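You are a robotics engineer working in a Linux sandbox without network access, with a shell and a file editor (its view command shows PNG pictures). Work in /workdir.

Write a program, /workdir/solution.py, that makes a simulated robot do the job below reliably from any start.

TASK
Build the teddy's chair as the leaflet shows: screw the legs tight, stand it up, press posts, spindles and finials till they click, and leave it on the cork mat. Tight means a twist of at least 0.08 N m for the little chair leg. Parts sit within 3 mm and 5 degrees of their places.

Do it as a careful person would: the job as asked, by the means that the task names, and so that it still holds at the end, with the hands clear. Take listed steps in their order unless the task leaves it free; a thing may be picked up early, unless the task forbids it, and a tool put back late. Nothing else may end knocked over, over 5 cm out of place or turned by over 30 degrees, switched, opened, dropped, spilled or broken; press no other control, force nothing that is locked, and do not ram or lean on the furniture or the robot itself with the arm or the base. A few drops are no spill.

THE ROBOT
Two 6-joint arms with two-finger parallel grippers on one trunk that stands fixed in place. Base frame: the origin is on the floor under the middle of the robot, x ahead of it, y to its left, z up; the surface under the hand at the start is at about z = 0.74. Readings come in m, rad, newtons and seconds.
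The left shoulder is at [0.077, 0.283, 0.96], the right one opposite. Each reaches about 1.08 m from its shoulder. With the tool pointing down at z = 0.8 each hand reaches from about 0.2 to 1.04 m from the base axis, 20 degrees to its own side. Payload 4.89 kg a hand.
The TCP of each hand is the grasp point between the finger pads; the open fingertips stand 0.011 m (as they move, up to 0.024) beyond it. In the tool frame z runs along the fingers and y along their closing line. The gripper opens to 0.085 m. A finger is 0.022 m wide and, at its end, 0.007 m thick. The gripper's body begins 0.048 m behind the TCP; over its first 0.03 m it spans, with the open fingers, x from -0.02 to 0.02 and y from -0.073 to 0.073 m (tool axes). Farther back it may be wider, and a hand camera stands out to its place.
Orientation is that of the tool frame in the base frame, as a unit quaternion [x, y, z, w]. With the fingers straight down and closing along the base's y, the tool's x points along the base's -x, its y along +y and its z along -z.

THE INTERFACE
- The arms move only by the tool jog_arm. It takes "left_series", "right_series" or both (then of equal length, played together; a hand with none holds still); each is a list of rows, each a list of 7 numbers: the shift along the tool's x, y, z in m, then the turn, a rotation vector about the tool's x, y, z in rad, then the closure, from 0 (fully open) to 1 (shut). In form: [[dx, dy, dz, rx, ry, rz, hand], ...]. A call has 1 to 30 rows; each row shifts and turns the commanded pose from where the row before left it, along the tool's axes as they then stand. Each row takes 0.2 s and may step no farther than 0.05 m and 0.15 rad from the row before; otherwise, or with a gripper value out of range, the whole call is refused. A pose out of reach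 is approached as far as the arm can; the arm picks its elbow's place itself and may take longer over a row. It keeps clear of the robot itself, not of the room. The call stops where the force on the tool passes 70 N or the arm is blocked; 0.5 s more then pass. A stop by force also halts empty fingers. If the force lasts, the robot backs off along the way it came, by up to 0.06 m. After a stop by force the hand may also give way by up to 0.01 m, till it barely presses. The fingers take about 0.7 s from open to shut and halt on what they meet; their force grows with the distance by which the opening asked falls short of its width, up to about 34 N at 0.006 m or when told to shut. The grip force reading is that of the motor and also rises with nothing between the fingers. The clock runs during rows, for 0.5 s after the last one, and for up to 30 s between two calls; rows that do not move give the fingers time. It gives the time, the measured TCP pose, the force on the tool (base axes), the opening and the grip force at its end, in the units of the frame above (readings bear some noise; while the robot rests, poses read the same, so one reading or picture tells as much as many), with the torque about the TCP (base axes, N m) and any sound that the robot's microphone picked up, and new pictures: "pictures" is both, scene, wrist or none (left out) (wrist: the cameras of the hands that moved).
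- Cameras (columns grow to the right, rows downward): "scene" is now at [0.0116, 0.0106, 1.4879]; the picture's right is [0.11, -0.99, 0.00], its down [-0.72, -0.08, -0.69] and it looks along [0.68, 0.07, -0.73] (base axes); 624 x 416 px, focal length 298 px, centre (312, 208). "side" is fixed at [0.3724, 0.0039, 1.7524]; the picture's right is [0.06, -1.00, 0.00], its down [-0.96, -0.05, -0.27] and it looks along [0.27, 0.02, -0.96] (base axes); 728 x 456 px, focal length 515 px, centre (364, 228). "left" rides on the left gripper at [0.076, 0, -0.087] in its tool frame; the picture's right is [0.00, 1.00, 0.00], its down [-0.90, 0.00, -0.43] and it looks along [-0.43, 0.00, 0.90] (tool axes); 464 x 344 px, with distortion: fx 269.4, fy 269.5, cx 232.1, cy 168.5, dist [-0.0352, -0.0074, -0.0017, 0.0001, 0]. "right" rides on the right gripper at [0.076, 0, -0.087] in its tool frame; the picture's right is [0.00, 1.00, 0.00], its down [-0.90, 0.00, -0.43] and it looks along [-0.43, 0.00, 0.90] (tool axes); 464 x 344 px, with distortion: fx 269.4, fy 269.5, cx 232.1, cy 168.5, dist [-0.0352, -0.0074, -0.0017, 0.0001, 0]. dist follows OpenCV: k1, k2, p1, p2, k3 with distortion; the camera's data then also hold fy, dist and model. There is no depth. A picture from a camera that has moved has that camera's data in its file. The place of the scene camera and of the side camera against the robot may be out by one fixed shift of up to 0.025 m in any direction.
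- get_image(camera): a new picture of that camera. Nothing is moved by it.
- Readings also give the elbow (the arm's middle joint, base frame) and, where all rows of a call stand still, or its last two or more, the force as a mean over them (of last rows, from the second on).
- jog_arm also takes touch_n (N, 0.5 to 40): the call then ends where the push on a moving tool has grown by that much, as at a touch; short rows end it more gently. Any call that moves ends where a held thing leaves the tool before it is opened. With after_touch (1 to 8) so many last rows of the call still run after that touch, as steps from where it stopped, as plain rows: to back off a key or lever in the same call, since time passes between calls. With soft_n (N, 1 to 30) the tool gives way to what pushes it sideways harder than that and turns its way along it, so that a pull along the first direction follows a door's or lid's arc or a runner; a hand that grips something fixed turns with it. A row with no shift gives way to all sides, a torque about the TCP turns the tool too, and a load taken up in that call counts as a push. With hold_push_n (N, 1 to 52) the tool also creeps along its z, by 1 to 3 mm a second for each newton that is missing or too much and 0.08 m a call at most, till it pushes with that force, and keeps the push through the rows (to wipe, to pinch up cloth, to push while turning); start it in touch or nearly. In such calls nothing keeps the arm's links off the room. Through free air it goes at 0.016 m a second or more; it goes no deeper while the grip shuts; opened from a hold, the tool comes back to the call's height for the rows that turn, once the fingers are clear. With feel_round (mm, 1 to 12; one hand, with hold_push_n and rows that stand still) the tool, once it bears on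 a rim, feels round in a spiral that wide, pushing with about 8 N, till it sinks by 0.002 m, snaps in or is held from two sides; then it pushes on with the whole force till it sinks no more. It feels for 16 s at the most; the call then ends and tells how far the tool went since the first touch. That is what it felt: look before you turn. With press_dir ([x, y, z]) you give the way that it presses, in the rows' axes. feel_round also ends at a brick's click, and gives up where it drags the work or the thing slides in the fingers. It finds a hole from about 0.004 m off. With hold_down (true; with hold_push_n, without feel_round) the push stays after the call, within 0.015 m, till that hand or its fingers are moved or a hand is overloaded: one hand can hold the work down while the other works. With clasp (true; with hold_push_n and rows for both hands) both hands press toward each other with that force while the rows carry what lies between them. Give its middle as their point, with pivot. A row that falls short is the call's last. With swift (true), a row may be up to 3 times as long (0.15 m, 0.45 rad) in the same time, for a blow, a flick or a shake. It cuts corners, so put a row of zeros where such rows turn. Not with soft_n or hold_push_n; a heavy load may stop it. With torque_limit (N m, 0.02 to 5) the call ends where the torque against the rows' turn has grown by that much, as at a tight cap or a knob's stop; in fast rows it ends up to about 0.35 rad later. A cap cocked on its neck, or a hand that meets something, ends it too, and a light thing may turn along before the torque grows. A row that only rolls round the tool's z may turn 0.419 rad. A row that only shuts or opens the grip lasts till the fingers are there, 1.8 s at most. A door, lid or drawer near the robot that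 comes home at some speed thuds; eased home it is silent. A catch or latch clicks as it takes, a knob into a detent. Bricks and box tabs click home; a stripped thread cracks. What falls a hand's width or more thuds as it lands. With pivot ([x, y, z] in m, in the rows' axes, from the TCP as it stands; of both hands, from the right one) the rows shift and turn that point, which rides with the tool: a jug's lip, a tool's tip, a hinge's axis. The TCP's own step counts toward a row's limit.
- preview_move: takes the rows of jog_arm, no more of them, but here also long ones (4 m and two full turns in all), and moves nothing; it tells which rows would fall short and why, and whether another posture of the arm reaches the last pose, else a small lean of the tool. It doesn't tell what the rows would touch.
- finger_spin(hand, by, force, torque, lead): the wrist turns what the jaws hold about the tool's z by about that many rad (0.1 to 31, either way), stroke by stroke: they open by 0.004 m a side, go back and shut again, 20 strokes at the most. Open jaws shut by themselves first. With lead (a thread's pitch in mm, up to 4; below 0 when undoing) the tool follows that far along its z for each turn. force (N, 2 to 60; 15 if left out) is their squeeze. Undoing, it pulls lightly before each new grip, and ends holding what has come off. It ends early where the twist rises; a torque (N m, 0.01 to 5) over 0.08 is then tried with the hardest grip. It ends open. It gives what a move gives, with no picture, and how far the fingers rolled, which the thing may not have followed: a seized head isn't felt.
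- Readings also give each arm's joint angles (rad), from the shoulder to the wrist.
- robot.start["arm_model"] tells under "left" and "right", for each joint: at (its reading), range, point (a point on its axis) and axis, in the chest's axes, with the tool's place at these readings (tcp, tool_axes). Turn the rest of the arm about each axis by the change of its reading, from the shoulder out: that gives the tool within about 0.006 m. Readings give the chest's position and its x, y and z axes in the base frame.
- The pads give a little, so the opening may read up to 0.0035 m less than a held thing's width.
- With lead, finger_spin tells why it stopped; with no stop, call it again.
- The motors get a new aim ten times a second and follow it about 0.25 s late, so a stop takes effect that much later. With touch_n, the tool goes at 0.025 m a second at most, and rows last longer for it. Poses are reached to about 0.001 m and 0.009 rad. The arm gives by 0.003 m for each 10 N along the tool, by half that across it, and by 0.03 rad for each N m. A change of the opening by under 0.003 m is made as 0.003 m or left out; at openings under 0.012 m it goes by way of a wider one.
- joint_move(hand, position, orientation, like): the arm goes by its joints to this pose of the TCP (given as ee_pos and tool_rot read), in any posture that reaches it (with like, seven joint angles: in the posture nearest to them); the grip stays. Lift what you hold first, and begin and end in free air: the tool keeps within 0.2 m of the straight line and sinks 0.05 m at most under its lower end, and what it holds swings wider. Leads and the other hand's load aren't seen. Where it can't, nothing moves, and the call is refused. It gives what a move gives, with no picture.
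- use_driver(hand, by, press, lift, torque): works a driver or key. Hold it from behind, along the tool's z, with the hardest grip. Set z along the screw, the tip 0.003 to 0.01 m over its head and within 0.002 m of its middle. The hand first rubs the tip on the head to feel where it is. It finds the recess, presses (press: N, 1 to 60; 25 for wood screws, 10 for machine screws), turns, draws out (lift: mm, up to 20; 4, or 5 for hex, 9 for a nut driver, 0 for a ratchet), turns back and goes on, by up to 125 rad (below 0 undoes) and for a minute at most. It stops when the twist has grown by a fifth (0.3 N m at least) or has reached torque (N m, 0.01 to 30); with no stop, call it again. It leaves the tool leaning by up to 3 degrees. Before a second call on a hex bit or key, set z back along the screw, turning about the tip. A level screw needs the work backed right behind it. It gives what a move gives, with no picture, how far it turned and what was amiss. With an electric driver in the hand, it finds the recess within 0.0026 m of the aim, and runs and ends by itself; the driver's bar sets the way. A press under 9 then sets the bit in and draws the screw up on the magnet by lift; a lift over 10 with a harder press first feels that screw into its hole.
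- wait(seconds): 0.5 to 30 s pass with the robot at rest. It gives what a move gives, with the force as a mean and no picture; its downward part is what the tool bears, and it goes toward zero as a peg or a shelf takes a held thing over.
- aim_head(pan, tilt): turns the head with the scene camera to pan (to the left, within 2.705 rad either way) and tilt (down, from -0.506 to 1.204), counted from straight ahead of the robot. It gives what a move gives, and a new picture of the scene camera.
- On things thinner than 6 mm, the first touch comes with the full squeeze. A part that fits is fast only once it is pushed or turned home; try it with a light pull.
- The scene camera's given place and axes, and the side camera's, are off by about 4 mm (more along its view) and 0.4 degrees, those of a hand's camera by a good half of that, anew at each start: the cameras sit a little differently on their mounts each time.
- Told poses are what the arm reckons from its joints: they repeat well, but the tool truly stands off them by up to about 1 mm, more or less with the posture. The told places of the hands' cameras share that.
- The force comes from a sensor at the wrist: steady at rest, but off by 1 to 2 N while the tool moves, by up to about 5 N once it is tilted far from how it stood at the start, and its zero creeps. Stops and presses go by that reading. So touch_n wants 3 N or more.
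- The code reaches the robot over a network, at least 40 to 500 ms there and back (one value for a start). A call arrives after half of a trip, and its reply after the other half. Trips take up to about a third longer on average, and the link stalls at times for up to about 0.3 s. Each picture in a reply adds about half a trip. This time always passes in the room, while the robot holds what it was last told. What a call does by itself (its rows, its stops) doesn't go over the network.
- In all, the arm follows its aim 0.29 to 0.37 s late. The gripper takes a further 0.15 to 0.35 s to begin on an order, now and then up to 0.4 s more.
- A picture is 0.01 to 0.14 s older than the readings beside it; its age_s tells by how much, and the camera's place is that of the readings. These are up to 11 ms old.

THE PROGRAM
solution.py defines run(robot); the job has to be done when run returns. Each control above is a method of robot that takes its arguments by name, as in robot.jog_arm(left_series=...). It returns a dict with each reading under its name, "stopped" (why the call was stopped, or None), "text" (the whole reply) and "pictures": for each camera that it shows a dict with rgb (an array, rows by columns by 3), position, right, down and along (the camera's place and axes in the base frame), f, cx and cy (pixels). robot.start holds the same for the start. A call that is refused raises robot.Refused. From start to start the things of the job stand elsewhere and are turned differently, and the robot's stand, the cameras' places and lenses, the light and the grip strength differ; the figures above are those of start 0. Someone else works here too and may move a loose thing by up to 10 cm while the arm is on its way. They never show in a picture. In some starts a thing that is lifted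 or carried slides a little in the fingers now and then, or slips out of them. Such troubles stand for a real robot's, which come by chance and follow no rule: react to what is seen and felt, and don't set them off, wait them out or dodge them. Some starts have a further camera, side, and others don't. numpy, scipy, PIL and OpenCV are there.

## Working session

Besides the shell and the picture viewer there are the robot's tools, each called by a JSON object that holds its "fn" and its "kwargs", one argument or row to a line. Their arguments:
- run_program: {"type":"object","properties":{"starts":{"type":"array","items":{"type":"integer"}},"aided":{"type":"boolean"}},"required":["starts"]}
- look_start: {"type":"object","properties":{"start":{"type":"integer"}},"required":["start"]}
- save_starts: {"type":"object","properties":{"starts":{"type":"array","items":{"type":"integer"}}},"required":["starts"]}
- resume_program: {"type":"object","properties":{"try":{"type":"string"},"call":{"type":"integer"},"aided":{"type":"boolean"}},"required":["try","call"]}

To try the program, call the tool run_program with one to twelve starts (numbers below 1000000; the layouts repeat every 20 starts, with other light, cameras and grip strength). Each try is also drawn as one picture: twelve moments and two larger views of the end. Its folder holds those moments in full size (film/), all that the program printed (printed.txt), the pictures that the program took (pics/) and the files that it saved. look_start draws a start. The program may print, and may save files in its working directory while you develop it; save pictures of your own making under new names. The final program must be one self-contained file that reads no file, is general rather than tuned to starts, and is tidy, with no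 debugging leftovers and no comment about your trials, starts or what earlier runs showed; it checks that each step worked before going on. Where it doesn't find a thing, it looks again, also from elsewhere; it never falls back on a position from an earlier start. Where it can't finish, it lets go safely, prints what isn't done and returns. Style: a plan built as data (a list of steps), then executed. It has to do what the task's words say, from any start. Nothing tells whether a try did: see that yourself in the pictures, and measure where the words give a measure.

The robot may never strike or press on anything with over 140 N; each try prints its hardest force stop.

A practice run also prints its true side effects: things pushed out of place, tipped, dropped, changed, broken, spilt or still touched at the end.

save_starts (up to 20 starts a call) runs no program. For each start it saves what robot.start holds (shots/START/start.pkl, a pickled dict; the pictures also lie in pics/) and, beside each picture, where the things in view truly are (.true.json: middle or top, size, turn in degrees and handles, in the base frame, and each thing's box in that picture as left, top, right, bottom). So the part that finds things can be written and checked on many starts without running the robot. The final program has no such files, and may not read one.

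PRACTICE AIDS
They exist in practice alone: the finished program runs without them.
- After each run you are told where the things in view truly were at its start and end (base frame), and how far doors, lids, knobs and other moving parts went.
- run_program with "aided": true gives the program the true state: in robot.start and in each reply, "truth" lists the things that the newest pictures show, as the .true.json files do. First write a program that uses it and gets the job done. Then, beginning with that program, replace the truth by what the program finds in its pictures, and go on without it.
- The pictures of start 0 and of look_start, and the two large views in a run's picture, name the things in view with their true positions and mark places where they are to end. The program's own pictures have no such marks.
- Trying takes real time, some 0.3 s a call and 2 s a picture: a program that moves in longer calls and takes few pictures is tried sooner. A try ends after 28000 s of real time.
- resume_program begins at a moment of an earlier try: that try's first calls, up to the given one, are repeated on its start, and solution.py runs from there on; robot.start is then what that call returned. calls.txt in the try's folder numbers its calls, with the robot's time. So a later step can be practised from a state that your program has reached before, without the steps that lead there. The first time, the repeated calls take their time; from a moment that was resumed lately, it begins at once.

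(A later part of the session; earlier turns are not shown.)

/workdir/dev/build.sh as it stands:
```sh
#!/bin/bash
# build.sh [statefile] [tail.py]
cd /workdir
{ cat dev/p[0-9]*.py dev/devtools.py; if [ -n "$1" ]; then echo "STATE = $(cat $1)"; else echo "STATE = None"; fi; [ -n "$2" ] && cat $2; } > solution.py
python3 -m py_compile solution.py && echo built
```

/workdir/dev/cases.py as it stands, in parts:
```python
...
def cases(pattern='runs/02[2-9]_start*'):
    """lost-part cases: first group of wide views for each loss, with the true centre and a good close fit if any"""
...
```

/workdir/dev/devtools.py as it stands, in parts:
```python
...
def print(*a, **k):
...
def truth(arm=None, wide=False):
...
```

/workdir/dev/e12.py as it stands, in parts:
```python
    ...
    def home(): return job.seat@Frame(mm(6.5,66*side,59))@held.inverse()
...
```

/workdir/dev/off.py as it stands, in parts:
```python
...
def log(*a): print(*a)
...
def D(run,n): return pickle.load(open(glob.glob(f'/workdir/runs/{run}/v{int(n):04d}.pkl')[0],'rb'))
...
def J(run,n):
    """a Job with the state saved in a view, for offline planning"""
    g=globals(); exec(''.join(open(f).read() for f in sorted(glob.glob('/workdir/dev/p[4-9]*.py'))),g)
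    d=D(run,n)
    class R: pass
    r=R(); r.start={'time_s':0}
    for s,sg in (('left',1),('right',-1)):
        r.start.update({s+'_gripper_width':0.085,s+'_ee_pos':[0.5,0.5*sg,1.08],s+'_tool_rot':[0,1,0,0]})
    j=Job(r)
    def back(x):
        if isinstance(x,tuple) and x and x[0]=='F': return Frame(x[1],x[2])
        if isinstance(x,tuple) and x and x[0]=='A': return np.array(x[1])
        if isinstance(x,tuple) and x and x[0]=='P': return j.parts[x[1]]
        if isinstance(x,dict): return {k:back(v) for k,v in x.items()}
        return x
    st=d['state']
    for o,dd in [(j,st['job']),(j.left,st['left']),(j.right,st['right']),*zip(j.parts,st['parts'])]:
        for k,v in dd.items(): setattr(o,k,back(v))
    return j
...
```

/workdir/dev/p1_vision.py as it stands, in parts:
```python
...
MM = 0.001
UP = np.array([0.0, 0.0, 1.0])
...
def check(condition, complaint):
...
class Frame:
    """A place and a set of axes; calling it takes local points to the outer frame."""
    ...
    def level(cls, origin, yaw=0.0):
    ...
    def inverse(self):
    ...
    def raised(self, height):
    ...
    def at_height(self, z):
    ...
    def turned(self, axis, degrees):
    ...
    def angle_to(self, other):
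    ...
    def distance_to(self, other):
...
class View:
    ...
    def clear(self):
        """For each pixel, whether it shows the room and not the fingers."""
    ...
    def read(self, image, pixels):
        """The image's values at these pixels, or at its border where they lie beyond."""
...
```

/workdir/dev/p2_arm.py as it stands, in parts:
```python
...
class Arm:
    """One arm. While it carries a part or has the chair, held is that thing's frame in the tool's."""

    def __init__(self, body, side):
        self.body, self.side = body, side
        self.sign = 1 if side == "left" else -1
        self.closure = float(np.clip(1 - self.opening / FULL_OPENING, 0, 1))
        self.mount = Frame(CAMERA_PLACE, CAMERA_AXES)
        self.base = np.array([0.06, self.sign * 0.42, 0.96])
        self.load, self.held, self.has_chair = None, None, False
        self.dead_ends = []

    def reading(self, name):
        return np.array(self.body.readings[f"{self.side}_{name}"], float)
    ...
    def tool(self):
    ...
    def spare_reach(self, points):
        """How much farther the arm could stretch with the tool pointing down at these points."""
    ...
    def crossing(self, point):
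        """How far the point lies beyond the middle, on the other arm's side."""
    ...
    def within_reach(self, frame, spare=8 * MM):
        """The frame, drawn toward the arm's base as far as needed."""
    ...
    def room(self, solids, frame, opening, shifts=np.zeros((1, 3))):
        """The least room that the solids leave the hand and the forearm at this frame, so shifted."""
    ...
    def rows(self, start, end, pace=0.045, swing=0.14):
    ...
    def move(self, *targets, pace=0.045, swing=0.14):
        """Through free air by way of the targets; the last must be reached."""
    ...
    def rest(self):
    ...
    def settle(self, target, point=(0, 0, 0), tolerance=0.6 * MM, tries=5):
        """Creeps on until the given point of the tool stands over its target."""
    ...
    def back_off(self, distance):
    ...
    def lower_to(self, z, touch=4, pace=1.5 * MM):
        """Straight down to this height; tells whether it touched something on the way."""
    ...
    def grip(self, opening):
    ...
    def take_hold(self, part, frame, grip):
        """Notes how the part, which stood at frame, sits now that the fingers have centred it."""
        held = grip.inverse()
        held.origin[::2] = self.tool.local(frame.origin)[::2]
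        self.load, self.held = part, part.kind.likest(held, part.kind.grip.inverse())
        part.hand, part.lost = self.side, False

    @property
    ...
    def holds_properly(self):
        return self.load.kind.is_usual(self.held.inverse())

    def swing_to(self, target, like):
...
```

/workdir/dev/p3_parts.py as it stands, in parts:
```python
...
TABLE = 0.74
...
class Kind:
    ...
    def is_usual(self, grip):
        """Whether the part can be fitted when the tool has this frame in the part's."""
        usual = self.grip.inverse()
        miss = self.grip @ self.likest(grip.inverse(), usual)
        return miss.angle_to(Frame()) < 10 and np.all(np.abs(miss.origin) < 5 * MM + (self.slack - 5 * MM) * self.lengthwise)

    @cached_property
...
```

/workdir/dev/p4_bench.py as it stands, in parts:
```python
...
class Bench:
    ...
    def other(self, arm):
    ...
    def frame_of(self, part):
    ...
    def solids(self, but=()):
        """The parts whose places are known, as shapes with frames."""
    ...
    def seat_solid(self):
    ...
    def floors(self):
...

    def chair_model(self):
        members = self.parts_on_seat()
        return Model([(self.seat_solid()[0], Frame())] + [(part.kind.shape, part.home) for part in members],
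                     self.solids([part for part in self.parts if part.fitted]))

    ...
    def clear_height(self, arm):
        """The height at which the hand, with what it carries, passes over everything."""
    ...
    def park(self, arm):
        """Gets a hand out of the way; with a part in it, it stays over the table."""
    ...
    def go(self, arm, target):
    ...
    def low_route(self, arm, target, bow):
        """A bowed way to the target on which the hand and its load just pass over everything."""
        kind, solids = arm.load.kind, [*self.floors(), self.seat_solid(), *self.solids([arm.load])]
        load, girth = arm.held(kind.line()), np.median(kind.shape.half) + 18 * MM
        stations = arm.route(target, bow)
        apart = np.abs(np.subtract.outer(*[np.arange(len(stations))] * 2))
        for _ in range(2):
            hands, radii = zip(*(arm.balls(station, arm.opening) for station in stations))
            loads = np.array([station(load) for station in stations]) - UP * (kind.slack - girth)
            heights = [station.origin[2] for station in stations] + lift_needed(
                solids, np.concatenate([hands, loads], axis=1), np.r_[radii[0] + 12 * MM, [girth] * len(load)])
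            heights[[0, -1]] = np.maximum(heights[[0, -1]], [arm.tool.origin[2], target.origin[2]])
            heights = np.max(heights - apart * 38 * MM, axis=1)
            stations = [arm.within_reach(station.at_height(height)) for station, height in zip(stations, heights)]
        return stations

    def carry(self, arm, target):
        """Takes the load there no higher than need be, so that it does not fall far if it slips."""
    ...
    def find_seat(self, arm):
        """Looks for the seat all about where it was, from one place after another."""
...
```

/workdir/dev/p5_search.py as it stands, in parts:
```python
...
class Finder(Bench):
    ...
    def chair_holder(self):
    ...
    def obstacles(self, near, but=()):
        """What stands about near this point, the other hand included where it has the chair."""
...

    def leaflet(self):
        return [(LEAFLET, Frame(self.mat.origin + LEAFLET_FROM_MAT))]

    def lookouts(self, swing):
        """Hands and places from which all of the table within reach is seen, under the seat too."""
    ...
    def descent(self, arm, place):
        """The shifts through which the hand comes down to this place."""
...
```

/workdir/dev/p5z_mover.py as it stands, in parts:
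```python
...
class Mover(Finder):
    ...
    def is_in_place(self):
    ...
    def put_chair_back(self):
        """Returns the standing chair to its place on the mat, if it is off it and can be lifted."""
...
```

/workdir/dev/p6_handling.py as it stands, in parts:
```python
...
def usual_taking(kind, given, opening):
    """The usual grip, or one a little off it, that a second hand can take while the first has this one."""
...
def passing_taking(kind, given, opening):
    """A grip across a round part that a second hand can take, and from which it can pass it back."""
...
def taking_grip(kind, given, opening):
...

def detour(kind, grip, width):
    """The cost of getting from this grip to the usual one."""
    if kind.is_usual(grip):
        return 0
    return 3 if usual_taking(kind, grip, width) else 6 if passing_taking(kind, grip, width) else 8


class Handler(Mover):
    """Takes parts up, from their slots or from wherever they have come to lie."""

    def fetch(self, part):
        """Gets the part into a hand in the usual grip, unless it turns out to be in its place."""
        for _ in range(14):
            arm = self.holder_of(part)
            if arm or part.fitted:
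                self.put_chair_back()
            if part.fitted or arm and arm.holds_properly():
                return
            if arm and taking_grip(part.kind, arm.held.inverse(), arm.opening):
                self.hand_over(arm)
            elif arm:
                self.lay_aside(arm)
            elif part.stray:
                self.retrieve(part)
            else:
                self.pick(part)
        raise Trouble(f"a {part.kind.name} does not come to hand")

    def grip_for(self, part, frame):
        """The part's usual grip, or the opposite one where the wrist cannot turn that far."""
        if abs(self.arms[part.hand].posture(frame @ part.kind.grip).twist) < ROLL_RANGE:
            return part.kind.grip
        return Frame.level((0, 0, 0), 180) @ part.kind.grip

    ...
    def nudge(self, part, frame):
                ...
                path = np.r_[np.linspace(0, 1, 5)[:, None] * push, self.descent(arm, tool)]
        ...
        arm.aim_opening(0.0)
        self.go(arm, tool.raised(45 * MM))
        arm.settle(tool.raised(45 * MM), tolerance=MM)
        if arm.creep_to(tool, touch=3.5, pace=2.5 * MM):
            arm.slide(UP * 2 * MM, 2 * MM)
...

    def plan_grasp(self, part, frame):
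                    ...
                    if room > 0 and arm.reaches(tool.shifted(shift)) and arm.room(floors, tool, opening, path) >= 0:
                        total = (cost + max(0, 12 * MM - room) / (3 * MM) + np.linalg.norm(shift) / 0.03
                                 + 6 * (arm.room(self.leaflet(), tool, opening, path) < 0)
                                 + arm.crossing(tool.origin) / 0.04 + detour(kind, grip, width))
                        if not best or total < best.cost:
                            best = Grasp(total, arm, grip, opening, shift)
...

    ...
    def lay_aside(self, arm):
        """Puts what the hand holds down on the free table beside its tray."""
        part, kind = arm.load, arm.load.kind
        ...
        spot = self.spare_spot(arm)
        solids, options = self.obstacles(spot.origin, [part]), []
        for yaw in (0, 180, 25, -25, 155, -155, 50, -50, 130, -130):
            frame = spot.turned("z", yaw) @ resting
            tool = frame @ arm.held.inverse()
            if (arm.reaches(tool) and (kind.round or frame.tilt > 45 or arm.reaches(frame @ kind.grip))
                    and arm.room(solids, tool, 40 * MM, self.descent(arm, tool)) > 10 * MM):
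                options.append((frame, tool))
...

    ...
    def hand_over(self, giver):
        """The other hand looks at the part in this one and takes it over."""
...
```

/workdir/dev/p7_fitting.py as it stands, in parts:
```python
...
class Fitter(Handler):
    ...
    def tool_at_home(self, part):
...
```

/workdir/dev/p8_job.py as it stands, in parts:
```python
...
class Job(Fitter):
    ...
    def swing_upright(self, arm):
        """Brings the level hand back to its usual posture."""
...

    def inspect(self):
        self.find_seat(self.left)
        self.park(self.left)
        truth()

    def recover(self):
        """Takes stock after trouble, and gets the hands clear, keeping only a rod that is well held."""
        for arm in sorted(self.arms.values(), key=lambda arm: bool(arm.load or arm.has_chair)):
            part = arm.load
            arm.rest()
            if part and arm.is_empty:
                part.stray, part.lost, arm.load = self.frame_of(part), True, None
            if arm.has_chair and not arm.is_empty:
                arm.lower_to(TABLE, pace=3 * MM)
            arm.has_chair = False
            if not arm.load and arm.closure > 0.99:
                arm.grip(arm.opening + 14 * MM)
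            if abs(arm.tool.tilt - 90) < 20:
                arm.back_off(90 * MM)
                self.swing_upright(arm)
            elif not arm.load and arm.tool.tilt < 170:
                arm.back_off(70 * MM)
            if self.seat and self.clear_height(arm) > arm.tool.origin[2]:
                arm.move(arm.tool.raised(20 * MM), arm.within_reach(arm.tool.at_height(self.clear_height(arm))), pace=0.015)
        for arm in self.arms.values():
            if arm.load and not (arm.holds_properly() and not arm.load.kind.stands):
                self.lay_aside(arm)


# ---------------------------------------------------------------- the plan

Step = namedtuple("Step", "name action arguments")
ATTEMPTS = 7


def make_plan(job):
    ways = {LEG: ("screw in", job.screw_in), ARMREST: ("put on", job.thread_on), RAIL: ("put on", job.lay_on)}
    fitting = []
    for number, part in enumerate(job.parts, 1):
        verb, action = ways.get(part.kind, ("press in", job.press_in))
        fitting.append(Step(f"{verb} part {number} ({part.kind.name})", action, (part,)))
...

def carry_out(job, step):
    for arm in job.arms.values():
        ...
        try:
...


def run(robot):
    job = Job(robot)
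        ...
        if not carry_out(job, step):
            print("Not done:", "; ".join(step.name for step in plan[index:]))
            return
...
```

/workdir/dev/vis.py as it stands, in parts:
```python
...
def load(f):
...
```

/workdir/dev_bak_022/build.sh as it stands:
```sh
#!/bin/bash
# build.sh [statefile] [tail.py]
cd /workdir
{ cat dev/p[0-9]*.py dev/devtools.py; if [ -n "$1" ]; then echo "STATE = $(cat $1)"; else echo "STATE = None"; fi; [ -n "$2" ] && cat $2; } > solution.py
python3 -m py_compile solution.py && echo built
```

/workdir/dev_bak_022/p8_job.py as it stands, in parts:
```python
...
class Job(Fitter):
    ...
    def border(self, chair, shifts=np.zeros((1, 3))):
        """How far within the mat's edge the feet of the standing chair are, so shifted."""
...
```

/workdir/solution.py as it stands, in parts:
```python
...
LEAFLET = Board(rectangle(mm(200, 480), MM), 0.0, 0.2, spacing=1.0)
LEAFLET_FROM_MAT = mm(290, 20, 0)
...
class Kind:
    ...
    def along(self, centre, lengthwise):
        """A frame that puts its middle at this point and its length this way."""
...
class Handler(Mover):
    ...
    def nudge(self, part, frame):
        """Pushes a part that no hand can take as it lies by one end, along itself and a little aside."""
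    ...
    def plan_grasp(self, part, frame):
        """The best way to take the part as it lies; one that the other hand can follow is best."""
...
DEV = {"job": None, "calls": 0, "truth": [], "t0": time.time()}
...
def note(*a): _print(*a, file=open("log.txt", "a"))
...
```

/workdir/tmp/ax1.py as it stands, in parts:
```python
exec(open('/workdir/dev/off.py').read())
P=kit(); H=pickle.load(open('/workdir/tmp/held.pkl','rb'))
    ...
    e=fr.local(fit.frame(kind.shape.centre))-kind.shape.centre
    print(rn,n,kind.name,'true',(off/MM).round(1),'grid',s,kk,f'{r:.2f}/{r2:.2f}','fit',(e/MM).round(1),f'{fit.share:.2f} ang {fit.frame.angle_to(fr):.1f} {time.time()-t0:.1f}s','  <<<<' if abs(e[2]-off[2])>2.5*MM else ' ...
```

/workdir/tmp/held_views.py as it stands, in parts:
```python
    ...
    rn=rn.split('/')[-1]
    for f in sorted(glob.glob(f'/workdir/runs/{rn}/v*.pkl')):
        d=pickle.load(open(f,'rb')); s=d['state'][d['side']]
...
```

```bash
cd /workdir && cat > dev/ed.py <<'E'
def sub(path, old, new, count=1):
    s=open(path).read(); assert s.count(old)>=1, (path, old[:60]); open(path,'w').write(s.replace(old,new,count))
def between(path, start, end, new):
    s=open(path).read(); a=s.index(start); b=s.index(end,a) if end else len(s); open(path,'w').write(s[:a]+new+s[b:])
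E
python3 - <<'E'
exec(open('dev/ed.py').read())
p='dev/p3_parts.py'
sub(p,'''        return miss.angle_to(Frame()) < 10 and np.all(np.abs(miss.origin) < 5 * MM + (self.slack - 5 * MM) * self.lengthwise)
''','''        play = (5 + (25 if self.stands else 35) * self.lengthwise) * MM
        return miss.angle_to(Frame()) < 10 and np.all(np.abs(miss.origin) < play)
''')
p='dev/p2_arm.py'
sub(p,'''    """One arm. While it carries a part or has the chair, held is that thing's frame in the tool's."""
''','''    """One arm. While it carries a part or has the chair, held is that thing's frame in the tool's.

    Misses counts what has gone wrong since it took its load, and dead ends are poses it was kept from.
    """
''')
sub(p,'''        self.dead_ends = []
''','''        self.misses, self.dead_ends = 0, []
''')
sub(p,'''        part.hand, part.lost = self.side, False
''','''        part.hand, part.lost, self.misses = self.side, False, 0
''')
sub(p,'''        return self.load.kind.is_usual(self.held.inverse())
''','''        return self.misses < 2 and self.load.kind.is_usual(self.held.inverse())
''')
p='dev/p6_handling.py'
between(p,'def detour(','class Handler','''def passes(kind, grip, width):
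    """How many times the part changes hands on the way from this grip to the usual one; 3 if it cannot."""
    if kind.is_usual(grip):
        return 0
    return 1 if usual_taking(kind, grip, width) else 2 if passing_taking(kind, grip, width) else 3


''')
between(p,'            if part.fitted or arm and arm.holds_properly():','            elif arm:','''            if part.fitted or arm and arm.holds_properly() and self.can_fit(arm, part):
                return
            if (arm and arm.misses < 3 and not arm.holds_properly()
                    and taking_grip(part.kind, arm.held.inverse(), arm.opening)):
                self.hand_over(arm)
''')
sub(p,'''    def grip_for(self''','''    def can_fit(self, arm, part):
        over = self.seat(part.home.origin) + UP * (part.kind.hold + part.kind.lead)
        return arm.side == part.tray or arm.spare_reach(over) > 12 * MM

    def grip_for(self''')
sub(p,'''                        total = (cost + max(0, 12 * MM - room) / (3 * MM) + np.linalg.norm(shift) / 0.03
''','''                        count = passes(kind, grip, width)
                        total = (cost + max(0, 12 * MM - room) / (3 * MM) + np.linalg.norm(shift) / 0.03
''')
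sub(p,'''                                 + arm.crossing(tool.origin) / 0.04 + detour(kind, grip, width))
''','''                                 + arm.crossing(tool.origin) / 0.04 + 3 * count
                                 + 9 * (not self.can_fit(self.other(arm) if count == 1 else arm, part)))
''')
between(p,'''        solids, options = self.obstacles(spot.origin, [part]), []''','''            tool = frame @ arm.held.inverse()''','''        solids, options = self.obstacles(spot.origin, [part]), []
        frames = [spot.turned("z", yaw) @ resting for yaw in (0, 180, 25, -25, 155, -155, 50, -50, 130, -130)]
        if not kind.stands and kind.is_usual(arm.held.inverse()) and arm.side == part.tray:
            frames.insert(0, self.trays[part.tray] @ part.slot)
        for frame in frames:
''')
sub(p,'''arm.room(solids, tool, 40 * MM, self.descent(arm, tool)) > 10 * MM''','''arm.room(solids, tool, arm.opening, self.descent(arm, tool)) > 3 * MM''')
sub(p,'''        """Puts what the hand holds down on the free table beside its tray."""''','''        """Puts what the hand holds down beside its tray, or an upright rod back into its slot."""''')
sub(p,'''        self.go(arm, tool.raised(45 * MM))
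        touched = arm.lower_to(tool.origin[2] - 8 * MM, pace=2.5 * MM)
''','''        self.go(arm, tool.raised(55 * MM))
        arm.settle(tool.raised(55 * MM), tolerance=MM)
        touched = arm.lower_to(tool.origin[2] - 8 * MM, pace=2.5 * MM)
''')
p='dev/p8_job.py'
between(p,'    def inspect(self):','# ---------------------------------------------------------------- the plan','''    def inspect(self):
        """Sees that the chair stands in its place on the mat, and takes the hands clear."""
        self.find_seat(self.left)
        if not self.is_in_place():
            self.put_chair_back()
            self.find_seat(self.left)
        self.park(self.left)
        truth()
        check(self.border(self.seat)[0] > 0, "the chair does not stand on the mat")

    def recover(self):
        """Takes stock after trouble and gets the hands clear; a chair held at rest stays held."""
        for arm in sorted(self.arms.values(), key=lambda arm: bool(arm.load or arm.has_chair)):
            arm.rest()
            arm.misses += 1
            if arm.load and arm.is_empty:
                arm.load.stray, arm.load.lost, arm.load = self.frame_of(arm.load), True, None
            if arm.has_chair:
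                chair = arm.tool @ arm.held
                if self.standing and not arm.is_empty and arm.tool.tilt > 170 and chair.distance_to(self.seat) < 8 * MM:
                    continue
                self.seat = Frame.level(chair.origin, chair.yaw).at_height(self.seat.origin[2])
                if not arm.is_empty:
                    arm.lower_to(TABLE, pace=3 * MM)
                arm.has_chair = False
            self.withdraw(arm)

    def withdraw(self, arm):
        if not arm.load and arm.closure > 0.99:
            arm.grip(arm.opening + 14 * MM)
        if abs(arm.tool.tilt - 90) < 20:
            arm.back_off(90 * MM)
            self.swing_upright(arm)
        elif not arm.load and arm.tool.tilt < 170:
            arm.back_off(70 * MM)
        if self.seat and self.clear_height(arm) > arm.tool.origin[2]:
            arm.move(arm.tool.raised(20 * MM), arm.within_reach(arm.tool.at_height(self.clear_height(arm))), pace=0.015)

    def stand_down(self):
        """Puts down whatever the hands have, and takes them clear."""
        for arm in self.arms.values():
            if arm.load:
                self.lay_aside(arm)
        if self.chair_holder():
            self.put_chair_back()
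        for arm in self.arms.values():
            self.park(arm)


''')
sub(p,'ATTEMPTS = 7','ATTEMPTS = 10')
between(p,'def carry_out(job, step):','def run(robot):','''def carry_out(job, step, troubled=False):
    """Tries the step until it has worked; tells whether it did."""
    for arm in job.arms.values():
        arm.dead_ends = []
    for _ in range(ATTEMPTS):
        try:
            if troubled:
                job.recover()
            step.action(*step.arguments)
            return True
        except Trouble as trouble:
            troubled = True
            print(f"{step.name}: {trouble}")
            log("TROUBLE"); truth(wide=True)
    return False


''')
sub(p,'''            print("Not done:"''','''            carry_out(job, Step("let go", job.stand_down, ()), troubled=True)
            print("Not done:"''')
import re
for p in ('dev/p6_handling.py','dev/p7_fitting.py'):
    s=open(p).read(); s=re.sub(r'\ba \{(part\.)?kind\.name\}',lambda m:'the {'+(m.group(1) or '')+'kind.name}',s); open(p,'w').write(s)
E
bash dev/build.sh && cat > tmp/r1.py <<'E'
# offline: low routes for every part in a layout
exec(open('/workdir/dev/off.py').read())
rn=sys.argv[1]
for f in sorted(glob.glob(f'/workdir/runs/{rn}/v*.pkl')):
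    n=int(f[-8:-4]); d=D(rn,n); s=d['state'][d['side']]
    if not s['load']: continue
    j=J(rn,n); arm=j.arms[d['side']]; part=arm.load
    if part.stray: continue
    slot=j.trays[part.tray]@part.slot; tool=(slot@j.grip_for(part,slot)).raised(24*MM)
    j.body.readings.update({arm.side+'_ee_pos':tool.origin,arm.side+'_tool_rot':Rotation.from_matrix(tool.axes).as_quat(),arm.side+'_gripper_width':part.kind.width})
    j.park=lambda a:None; arm.move=lambda *a:print('   rows',sum(len(arm.rows(x,y)) for x,y in zip((tool,)+a,a)),'target z',round(a[-1].origin[2]/MM),'old',round(j.clear_height(arm)/MM))
    t0=time.time(); print(j.parts.index(part),part.kind.name,end=' ')
    j.carry(arm,arm.within_reach(j.tool_at_home(part).raised(part.kind.lead+part.kind.slack))); print(f'   {time.time()-t0:.1f}s')
E
python3 tmp/r1.py 022_start7
```

```text
built
0 leg carry 17 [898, 916, 916, 916, 916, 916, 898, 878, 878, 878, 878, 882, 882, 900, 900, 900, 900] 0
   rows 18 target z 901 old 1014
   0.4s
1 leg carry 26 [898, 898, 898, 898, 898, 916, 916, 916, 916, 898, 878, 878, 878, 878, 882, 885, 900, 900, 900, 900, 900, 900, 900, 900, 900, 900] 0
   rows 27 target z 901 old 1014
   0.5s
2 leg carry 27 [899, 899, 917, 917, 917, 917, 917, 899, 899, 879, 879, 879, 879, 879, 879, 883, 883, 901, 901, 901, 901, 901, 901, 901, 901, 901, 901] 90
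   rows 28 target z 901 old 1014
   0.3s
3 leg carry 21 [898, 898, 898, 898, 898, 916, 916, 916, 916, 898, 878, 878, 878, 878, 878, 882, 882, 900, 900, 900, 900] 0
   rows 22 target z 901 old 1014
   0.3s
4 back post carry 23 [913, 913, 913, 913, 913, 893, 893, 893, 893, 893, 893, 926, 964, 1002, 1040, 1040, 1040, 1040, 1040, 1040, 1040, 1040, 1040] 90
   rows 24 target z 1040 old 1028
   0.2s
5 back post carry 25 [913, 913, 913, 913, 913, 913, 913, 913, 913, 913, 913, 913, 913, 913, 913, 926, 964, 1002, 1040, 1040, 1040, 1040, 1040, 1040, 1040] 90
   rows 26 target z 1041 old 1156
   0.2s
6 short post carry 16 [858, 858, 858, 885, 909, 947, 985, 985, 985, 985, 985, 985, 985, 985, 985, 985] 2
   rows 17 target z 985 old 1100
   0.2s
7 short post carry 16 [858, 858, 858, 858, 863, 858, 858, 863, 901, 901, 891, 909, 947, 985, 985, 985] 1
   rows 17 target z 986 old 1101
   0.2s
10 spindle carry 21 [908, 908, 908, 908, 908, 888, 888, 888, 888, 921, 959, 997, 1035, 1035, 1035, 1035, 1035, 1035, 1035, 1067, 1105] 90
   rows 23 target z 1036 old 1151
   0.2s
11 spindle carry 21 [908, 908, 908, 908, 908, 908, 908, 908, 915, 953, 991, 1029, 1067, 1105, 1105, 1105, 1105, 1105, 1105, 1067, 1035] 0
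   rows 22 target z 1035 old 1150
   0.2s
```

```bash
cd /workdir && python3 - <<'E'
exec(open('dev/ed.py').read())
p='dev/p4_bench.py'
sub(p,'''        kind, solids = arm.load.kind, [*self.floors(), self.seat_solid(), *self.solids([arm.load])]
''','''        kind, solids = arm.load.kind, [*self.floors(), *self.leaflet(), self.seat_solid(), *self.solids([arm.load])]
''')
sub(p,'''    def chair_model(self):''','''    def leaflet(self):
        return [(LEAFLET, Frame(self.mat.origin + LEAFLET_FROM_MAT))]

    def chair_model(self):''')
sub('dev/p5_search.py','''    def leaflet(self):
        return [(LEAFLET, Frame(self.mat.origin + LEAFLET_FROM_MAT))]

''','')
E
cat > tmp/tail.py <<'E'
def _setup(job):
    import zlib
    seed = zlib.crc32(np.asarray(job.body.robot.start["pictures"]["scene"]["rgb"]).tobytes()) + 2
    rng = np.random.default_rng(seed)
    ks = [rng.integers(0, 4), rng.integers(4, 13), rng.integers(13, 16)]
    DEV["drops"] = {int(k): float(rng.uniform(0.05, 0.95)) for k in ks}
    k = int(rng.choice([k for k in (0, 1, 2, 3, 4, 5, 6, 7, 10, 11, 12) if k not in ks]))
    DEV["slides"] = {k: float(rng.uniform(5, 20 if k in (6, 7) else 36))}
    note("DROPS", DEV["drops"], "SLIDES", DEV["slides"])
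DEV["setup"] = _setup
E
bash dev/build.sh "" tmp/tail.py; python3 tmp/r1.py 022_start7 | grep carry; python3 -m pyflakes solution.py 2>/dev/null | head
```

```text
built
0 leg carry 17 [898, 916, 916, 916, 916, 916, 898, 878, 878, 878, 878, 882, 882, 900, 900, 900, 900] 0
1 leg carry 26 [898, 898, 898, 898, 898, 916, 916, 916, 916, 898, 878, 878, 878, 878, 882, 885, 900, 900, 900, 900, 900, 900, 900, 900, 900, 900] 0
2 leg carry 27 [899, 899, 917, 917, 917, 917, 917, 899, 899, 879, 879, 879, 879, 879, 879, 883, 883, 901, 901, 901, 901, 901, 901, 901, 901, 901, 901] 90
3 leg carry 21 [898, 898, 898, 898, 898, 916, 916, 916, 916, 898, 878, 878, 878, 878, 878, 882, 882, 900, 900, 900, 900] 0
4 back post carry 23 [913, 913, 913, 913, 913, 893, 893, 893, 893, 893, 893, 926, 964, 1002, 1040, 1040, 1040, 1040, 1040, 1040, 1040, 1040, 1040] 90
5 back post carry 25 [913, 913, 913, 913, 913, 913, 913, 913, 913, 913, 913, 913, 913, 913, 913, 926, 964, 1002, 1040, 1040, 1040, 1040, 1040, 1040, 1040] 90
6 short post carry 16 [858, 858, 858, 885, 909, 947, 985, 985, 985, 985, 985, 985, 985, 985, 985, 985] 2
7 short post carry 16 [858, 858, 858, 858, 863, 858, 858, 863, 901, 901, 891, 909, 947, 985, 985, 985] 1
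10 spindle carry 21 [908, 908, 908, 908, 908, 888, 888, 888, 888, 921, 959, 997, 1035, 1035, 1035, 1035, 1035, 1035, 1035, 1067, 1105] 90
11 spindle carry 21 [908, 908, 908, 908, 908, 908, 908, 908, 915, 953, 991, 1029, 1067, 1105, 1105, 1105, 1105, 1105, 1105, 1067, 1035] 0
```

```bash
cd /workdir && cat > dev/lint.py <<'E'
import ast,builtins,sys,re
src=open(sys.argv[1] if sys.argv[1:] else 'solution.py').read(); tree=ast.parse(src)
import symtable
def walk(t):
    yield t
    for c in t.get_children(): yield from walk(c)
top=symtable.symtable(src,'s','exec'); defined={s.get_name() for s in top.get_symbols() if s.is_assigned() or s.is_imported() or s.is_namespace()}|set(dir(builtins))
for t in walk(top):
    for s in t.get_symbols():
        if s.is_global() and s.is_referenced() and s.get_name() not in defined: print('undefined',s.get_name(),t.get_name())
names=[n.name for n in ast.walk(tree) if isinstance(n,(ast.FunctionDef,ast.ClassDef))]+[s.get_name() for s in top.get_symbols() if s.is_assigned() or s.is_imported()]
for n in sorted(set(names)):
    if len(re.findall(r'\b'+n+r'\b',src))<2 and not n.startswith('__') and n!='run': print('unused',n)
attrs={n.attr for n in ast.walk(tree) if isinstance(n,ast.Attribute) and isinstance(n.value,ast.Name) and n.value.id in('self','arm','job','kind','part','giver','taker','view','left','right')}
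known=set(names)|{n.attr for n in ast.walk(tree) if isinstance(n,ast.Attribute) and isinstance(n.ctx,ast.Store)}|{t.id for c in ast.walk(tree) if isinstance(c,ast.ClassDef) for n in c.body if isinstance(n,ast.Assign) for t in n.targets}
print('unknown attributes',attrs-known)
E
python3 dev/lint.py; cat > tmp/n1.py <<'E'
exec(open('/workdir/dev/off.py').read())
C=pickle.load(open('/workdir/tmp/cases.pkl','rb'))
for i in map(int,sys.argv[1:]):
    rn,k,ns,t=C[i]; j=J(rn,ns[0]); part=j.parts[k]; kind=part.kind
    a=np.radians(t['yaw']+90); fr=kind.along(np.array(t['centre']),np.array([np.cos(a),np.sin(a),0]))
    for arm in j.arms.values():
        for m in ('settle','creep_to','slide'): setattr(arm,m,lambda *a,**k:None)
    j.go=lambda *a:None
    print(i,kind.name,t['centre'],fr.axes@kind.lengthwise,'mat',j.mat); t0=time.time()
    j.plan_grasp(part,fr); print(f'{time.time()-t0:.1f}s'); t0=time.time()
    try: j.nudge(part,fr)
    except Trouble as e: print(e)
    print(f'{time.time()-t0:.1f}s')
E
python3 tmp/n1.py 0 22 5 2
```

```text
unused blurred
unknown attributes set()
0 leg [0.909, -0.002, 0.751] [0.12 0.99 0.  ] mat [718.6 102.3 744. ] mm, yaw -20.09, tilt 0.00
grasp 11.7 right [-18.53   0.    37.04] [ 0.97 -0.    0.26] [0. 0. 0.] (np.float64(-111.35415359907448), np.float64(0.021564763327228786))
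14.8s
nudge left [921.3  98.4 774.9] mm, yaw -97.00, tilt 155.00 [-31.13 -56.63  -0.  ] 56
1.4s
22 spindle [0.69, -0.126, 0.746] [ 0.93 -0.36  0.  ] mat [760.1  -9.7 744. ] mm, yaw -19.12, tilt 0.00
2.8s
nudge right [599.7 -91.3 767.5] mm, yaw -21.00, tilt 180.00 [ 47.41 -43.91  -0.  ] 30
3.0s
5 leg [0.764, 0.054, 0.751] [0.63 0.78 0.  ] mat [ 689.8 -130.2  744. ] mm, yaw 10.94, tilt 0.00
grasp 4.8 left [-16.5   0.   42. ] [ 1. -0.  0.] [0. 0. 0.] (np.float64(-109.64031952647406), np.float64(0.13505778187607564))
13.4s
nudge left [706.7 -16.7 772.5] mm, yaw -129.00, tilt 180.00 [19.11 61.73  0.  ] 58
2.2s
2 armrest [0.584, 0.267, 0.745] [-0.99  0.14  0.  ] mat [718.6 102.3 744. ] mm, yaw -20.09, tilt 0.00
grasp 13.5 left [50.  0. 26.] [ 0.  0. -1.] [-0.  0.  0.] (np.float64(-5.714123025277449), np.float64(0.4340459387856828))
0.6s
nudge left [496.4 279.3 766.5] mm, yaw -8.00, tilt 180.00 [ 56.08 -32.12  -0.  ] 39
2.8s
```

```bash
cd /workdir && ls && ls runs | tail -20 && wc -l dev/p*.py dev/devtools.py solution.py && cat tmp/tail.py && cat dev/devtools.py
```

```text
__pycache__
dev
dev_bak_022
pics
runs
shots
solution.py
start0
tmp
019_start16
019_start5
019_start6
019_start7
019_start8
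019_start9
020_start10
021_start10
022_start0
022_start1
022_start11
022_start14
022_start15
022_start16
022_start17
022_start18
022_start6
022_start7
022_start8
022_start9
   510 dev/p1_vision.py
   289 dev/p2_arm.py
   175 dev/p3_parts.py
   211 dev/p4_bench.py
   174 dev/p4z_scan.py
   122 dev/p5_search.py
    88 dev/p5z_mover.py
   367 dev/p6_handling.py
   216 dev/p7_fitting.py
   203 dev/p8_job.py
    14 dev/profs.py
     8 dev/profs2.py
   144 dev/devtools.py
  2510 solution.py
  5031 total
def _setup(job):
    import zlib
    seed = zlib.crc32(np.asarray(job.body.robot.start["pictures"]["scene"]["rgb"]).tobytes()) + 2
    rng = np.random.default_rng(seed)
    ks = [rng.integers(0, 4), rng.integers(4, 13), rng.integers(13, 16)]
    DEV["drops"] = {int(k): float(rng.uniform(0.05, 0.95)) for k in ks}
    k = int(rng.choice([k for k in (0, 1, 2, 3, 4, 5, 6, 7, 10, 11, 12) if k not in ks]))
    DEV["slides"] = {k: float(rng.uniform(5, 20 if k in (6, 7) else 36))}
    note("DROPS", DEV["drops"], "SLIDES", DEV["slides"])
DEV["setup"] = _setup


import pickle, time
np.set_printoptions(precision=2, suppress=True, linewidth=250, legacy="1.25")
DEV = {"job": None, "calls": 0, "truth": [], "t0": time.time()}
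_print = print
def note(*a): _print(*a, file=open("log.txt", "a"))
def print(*a, **k):
    _print(*a, **k)
    if not k: note(*a)
def log(*a):
    j = DEV["job"]
    note(f"#{DEV['calls']} t={j.body.readings['time_s']}", *a)
def trace(*a):
    print(f"#{DEV['calls']}", *a, file=open("trace.txt", "a"))
def _c(t): return np.array(t.get("centre", t.get("top")))
def truth(arm=None, wide=False):
    j = DEV["job"]
    if "truth" not in j.body.robot.start: return
    if arm is not None:
        f = arm.tool @ arm.held; sh = arm.load.kind.shape
        c = f([0, 0, (sh.top + sh.bottom + (8 * MM if arm.load.kind is RAIL else 0)) / 2])
        near = [t for t in DEV["truth"] if np.linalg.norm(_c(t) - c) < 0.04 and t["name"].split()[-1] == arm.load.kind.name.split()[-1]]
        seat = [t for t in DEV["truth"] if "seat" in t["name"]]
        note("    TRUEHELD", [((_c(t) - c) @ arm.tool.axes / MM, t.get("tilt")) for t in near], "seat", [((_c(t) - j.seat.origin) / MM, round(wrap(t["yaw"] + 90 - j.seat.yaw, 180), 1), t.get("tilt")) for t in seat])
        return
    r = j.body.do("get_image", camera="scene")
    c = j.seat.origin
    note("    TRUE", [(t["name"].split()[-1], [int(round(v*1000)) for v in _c(t)], t["yaw"], t.get("tilt")) for t in r["truth"] if wide or (np.hypot(*(_c(t)-c)[:2]) < 0.15 and (j.parts[-1].fitted or t["name"].split()[-1] in ("seat", "mat")))])
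_do = Body.do
def _counted(self, control, **kw):
    DEV["calls"] += 1
    r = _do(self, control, **kw)
    if r.get("truth"): DEV["truth"] = r["truth"]
    for l in r["text"].split("\n"):
        if any(w in l.lower() for w in ("sound", "click", "thud", "crack", "heard", "slid", "left the")): log("TEXT", l[:200])
    return r
Body.do = _counted
_look = Arm.look
def _saved(self, *a, **k):
    v = _look(self, *a, **k)
    pickle.dump({"side": self.side, "picture": self.body.readings["pictures"][self.side], "tool": (self.tool.origin, self.tool.axes), "mount": (self.mount.origin, self.mount.axes), "opening": self.opening, "truth": DEV["truth"], "tag": DEV.get("tag"), "state": _state()}, open(f"v{DEV['calls']:04d}.pkl", "wb"))
    return v
Arm.look = _saved
def _plain(x):
    if isinstance(x, Frame): return ("F", x.origin.tolist(), x.axes.tolist())
    if isinstance(x, np.ndarray): return ("A", x.tolist())
    if isinstance(x, Part): return ("P", DEV["job"].parts.index(x))
    if isinstance(x, dict): return {k: _plain(v) for k, v in x.items()}
    if isinstance(x, list): return [_plain(v) for v in x]
    if isinstance(x, (np.floating, np.integer, np.bool_)): return x.item()
    return x
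def _back(x):
    if isinstance(x, tuple) and x and x[0] == "F": return Frame(x[1], x[2])
    if isinstance(x, tuple) and x and x[0] == "A": return np.array(x[1])
    if isinstance(x, tuple) and x and x[0] == "P": return DEV["job"].parts[x[1]]
    if isinstance(x, dict): return {k: _back(v) for k, v in x.items()}
    if isinstance(x, list): return [_back(v) for v in x]
    return x
def _true_of(part, near=None):
    j = DEV["job"]
    word = {"short post": "arm post"}.get(part.kind.name, part.kind.name)
    T = [t for t in DEV["truth"] if word in t["name"]]
    others = [j.frame_of(p)(p.kind.shape.centre) for p in j.parts if p.kind is part.kind and p is not part]
    return [t for t in T if all(np.linalg.norm(_c(t) - o) > 0.012 for o in others)]
def true_part(part, frame):
    if "truth" not in DEV["job"].body.robot.start: return
    if frame is None:
        DEV["job"].body.do("get_image", camera="scene")
        T = _true_of(part) or DEV.get("seen", {}).get(part.kind.name, [])
        if T: note("    TRUELOST", DEV["job"].parts.index(part), T[0])
        return
    c = frame(part.kind.shape.centre + UP * 4 * MM * (part.kind is RAIL))
    note("    TRUEPART", [((_c(t) - c) / MM, t["yaw"], t.get("tilt")) for t in _true_of(part) if np.linalg.norm(_c(t) - c) < 0.05], "mine", c / MM, frame.axes @ part.kind.lengthwise, round(frame.tilt))
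_suspects, _about = Finder.suspects, Finder.look_about
def _tagged_suspects(self, part):
    DEV["hunting"], DEV["seen"] = part, {}
    try: return _suspects(self, part)
    finally: DEV["hunting"] = None
def _tagged_about(self, arm, place):
    part = DEV.get("hunting")
    DEV["tag"] = ("wide", self.parts.index(part)) if part else None
    try:
        v = _about(self, arm, place)
        if part and _true_of(part): DEV["seen"][part.kind.name] = _true_of(part)
        return v
    finally: DEV["tag"] = None
Finder.suspects, Finder.look_about = _tagged_suspects, _tagged_about
_carry, _move = Bench.carry, Arm.move
def _carrying(self, arm, target):
    DEV["carrying"] = arm
    try: _carry(self, arm, target)
    finally: DEV["carrying"] = None
def _dropping(self, *stops, **kw):
    """DEV["drops"]: part index -> share of the way to the chair at which the hand lets go"""
    j = DEV["job"]; k = j.parts.index(self.load) if self.load else None
    if DEV.get("carrying") is not self or k not in DEV.get("drops", {}): return _move(self, *stops, **kw)
    share = DEV["drops"].pop(k)
    stops = [self.tool, *stops]
    rows = sum((self.rows(a, b) for a, b in zip(stops, stops[1:])), [])
    n = min(len(rows), int(share * (len(rows) + 1)))
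    opened = 1 - (self.opening + 0.012) / 0.085
    rows = (rows + [self.row()] * 4)[:n + 4]
    rows = rows[:max(n - 1, 0)] + [r[:6] + [opened] for r in rows[max(n - 1, 0):]]
    log("INJECT", k, share, n)
    if len(rows) > 30: self.body.do("jog_arm", **{self.side + "_series": rows[:-20]}); rows = rows[-20:]
    self.body.do("jog_arm", **{self.side + "_series": rows})
    self.body.do("jog_arm", **{self.side + "_series": [self.row()[:6] + [opened]] * 4})
    self.body.do("jog_arm", **{self.side + "_series": [self.row()]})
    raise Trouble("DEV drop")
Bench.carry, Arm.move = _carrying, _dropping
_pick, _grip, _hold = Handler.pick, Arm.grip, Arm.take_hold
def _sliding_pick(self, part):
    """DEV["slides"]: part index -> mm by which the hand takes the rod too high"""
    DEV["slide"] = DEV.get("slides", {}).pop(self.parts.index(part), 0) * MM
    try: _pick(self, part)
    finally: DEV["slide"] = 0
def _sliding_grip(self, opening):
    if DEV.get("slide") and opening == 0:
        self.slide(UP * DEV["slide"], 0.01); log("INJECT slide", DEV["slide"])
        _grip(self, 0); return next(p for p in DEV["job"].parts if not p.fitted).kind.width
    return _grip(self, opening)
def _sliding_hold(self, part, frame, grip):
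    _hold(self, part, frame.raised(DEV.get("slide", 0)), grip)
Handler.pick, Arm.grip, Arm.take_hold = _sliding_pick, _sliding_grip, _sliding_hold
def _fields(o, skip): return {k: _plain(v) for k, v in vars(o).items() if k not in skip}
def _state():
    j = DEV["job"]
    return {"job": _fields(j, ("body", "left", "right", "arms", "parts")), "left": _fields(j.left, ("body",)), "right": _fields(j.right, ("body",)),
            "parts": [_fields(p, ("kind", "slot", "home", "tray")) for p in j.parts]}
def _load(job, state):
    DEV["job"] = job
    for o, d in [(job, state["job"]), (job.left, state["left"]), (job.right, state["right"]), *zip(job.parts, state["parts"])]:
        for k, v in d.items(): setattr(o, k, _back(v))
def checkpoint(index):
    open(f"state_{DEV['calls']:04d}.txt", "w").write(repr((DEV["calls"], index, _state())))
def restore(job):
    DEV["job"] = job
    if "setup" in DEV: DEV["setup"](job)
    if STATE is None: return 0
    DEV["calls"], index, state = STATE
    _load(job, state)
    if job.standing and job.place is None: job.place = job.seat
    return index
```

```bash
cd /workdir && bash dev/build.sh "" tmp/tail.py && python3 dev/lint.py; tail -20 solution.py
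```

```text
built
unused blurred
unknown attributes set()
    open(f"state_{DEV['calls']:04d}.txt", "w").write(repr((DEV["calls"], index, _state())))
def restore(job):
    DEV["job"] = job
    if "setup" in DEV: DEV["setup"](job)
    if STATE is None: return 0
    DEV["calls"], index, state = STATE
    _load(job, state)
    if job.standing and job.place is None: job.place = job.seat
    return index
STATE = None
def _setup(job):
    import zlib
    seed = zlib.crc32(np.asarray(job.body.robot.start["pictures"]["scene"]["rgb"]).tobytes()) + 2
    rng = np.random.default_rng(seed)
    ks = [rng.integers(0, 4), rng.integers(4, 13), rng.integers(13, 16)]
    DEV["drops"] = {int(k): float(rng.uniform(0.05, 0.95)) for k in ks}
    k = int(rng.choice([k for k in (0, 1, 2, 3, 4, 5, 6, 7, 10, 11, 12) if k not in ks]))
    DEV["slides"] = {k: float(rng.uniform(5, 20 if k in (6, 7) else 36))}
    note("DROPS", DEV["drops"], "SLIDES", DEV["slides"])
DEV["setup"] = _setup
```

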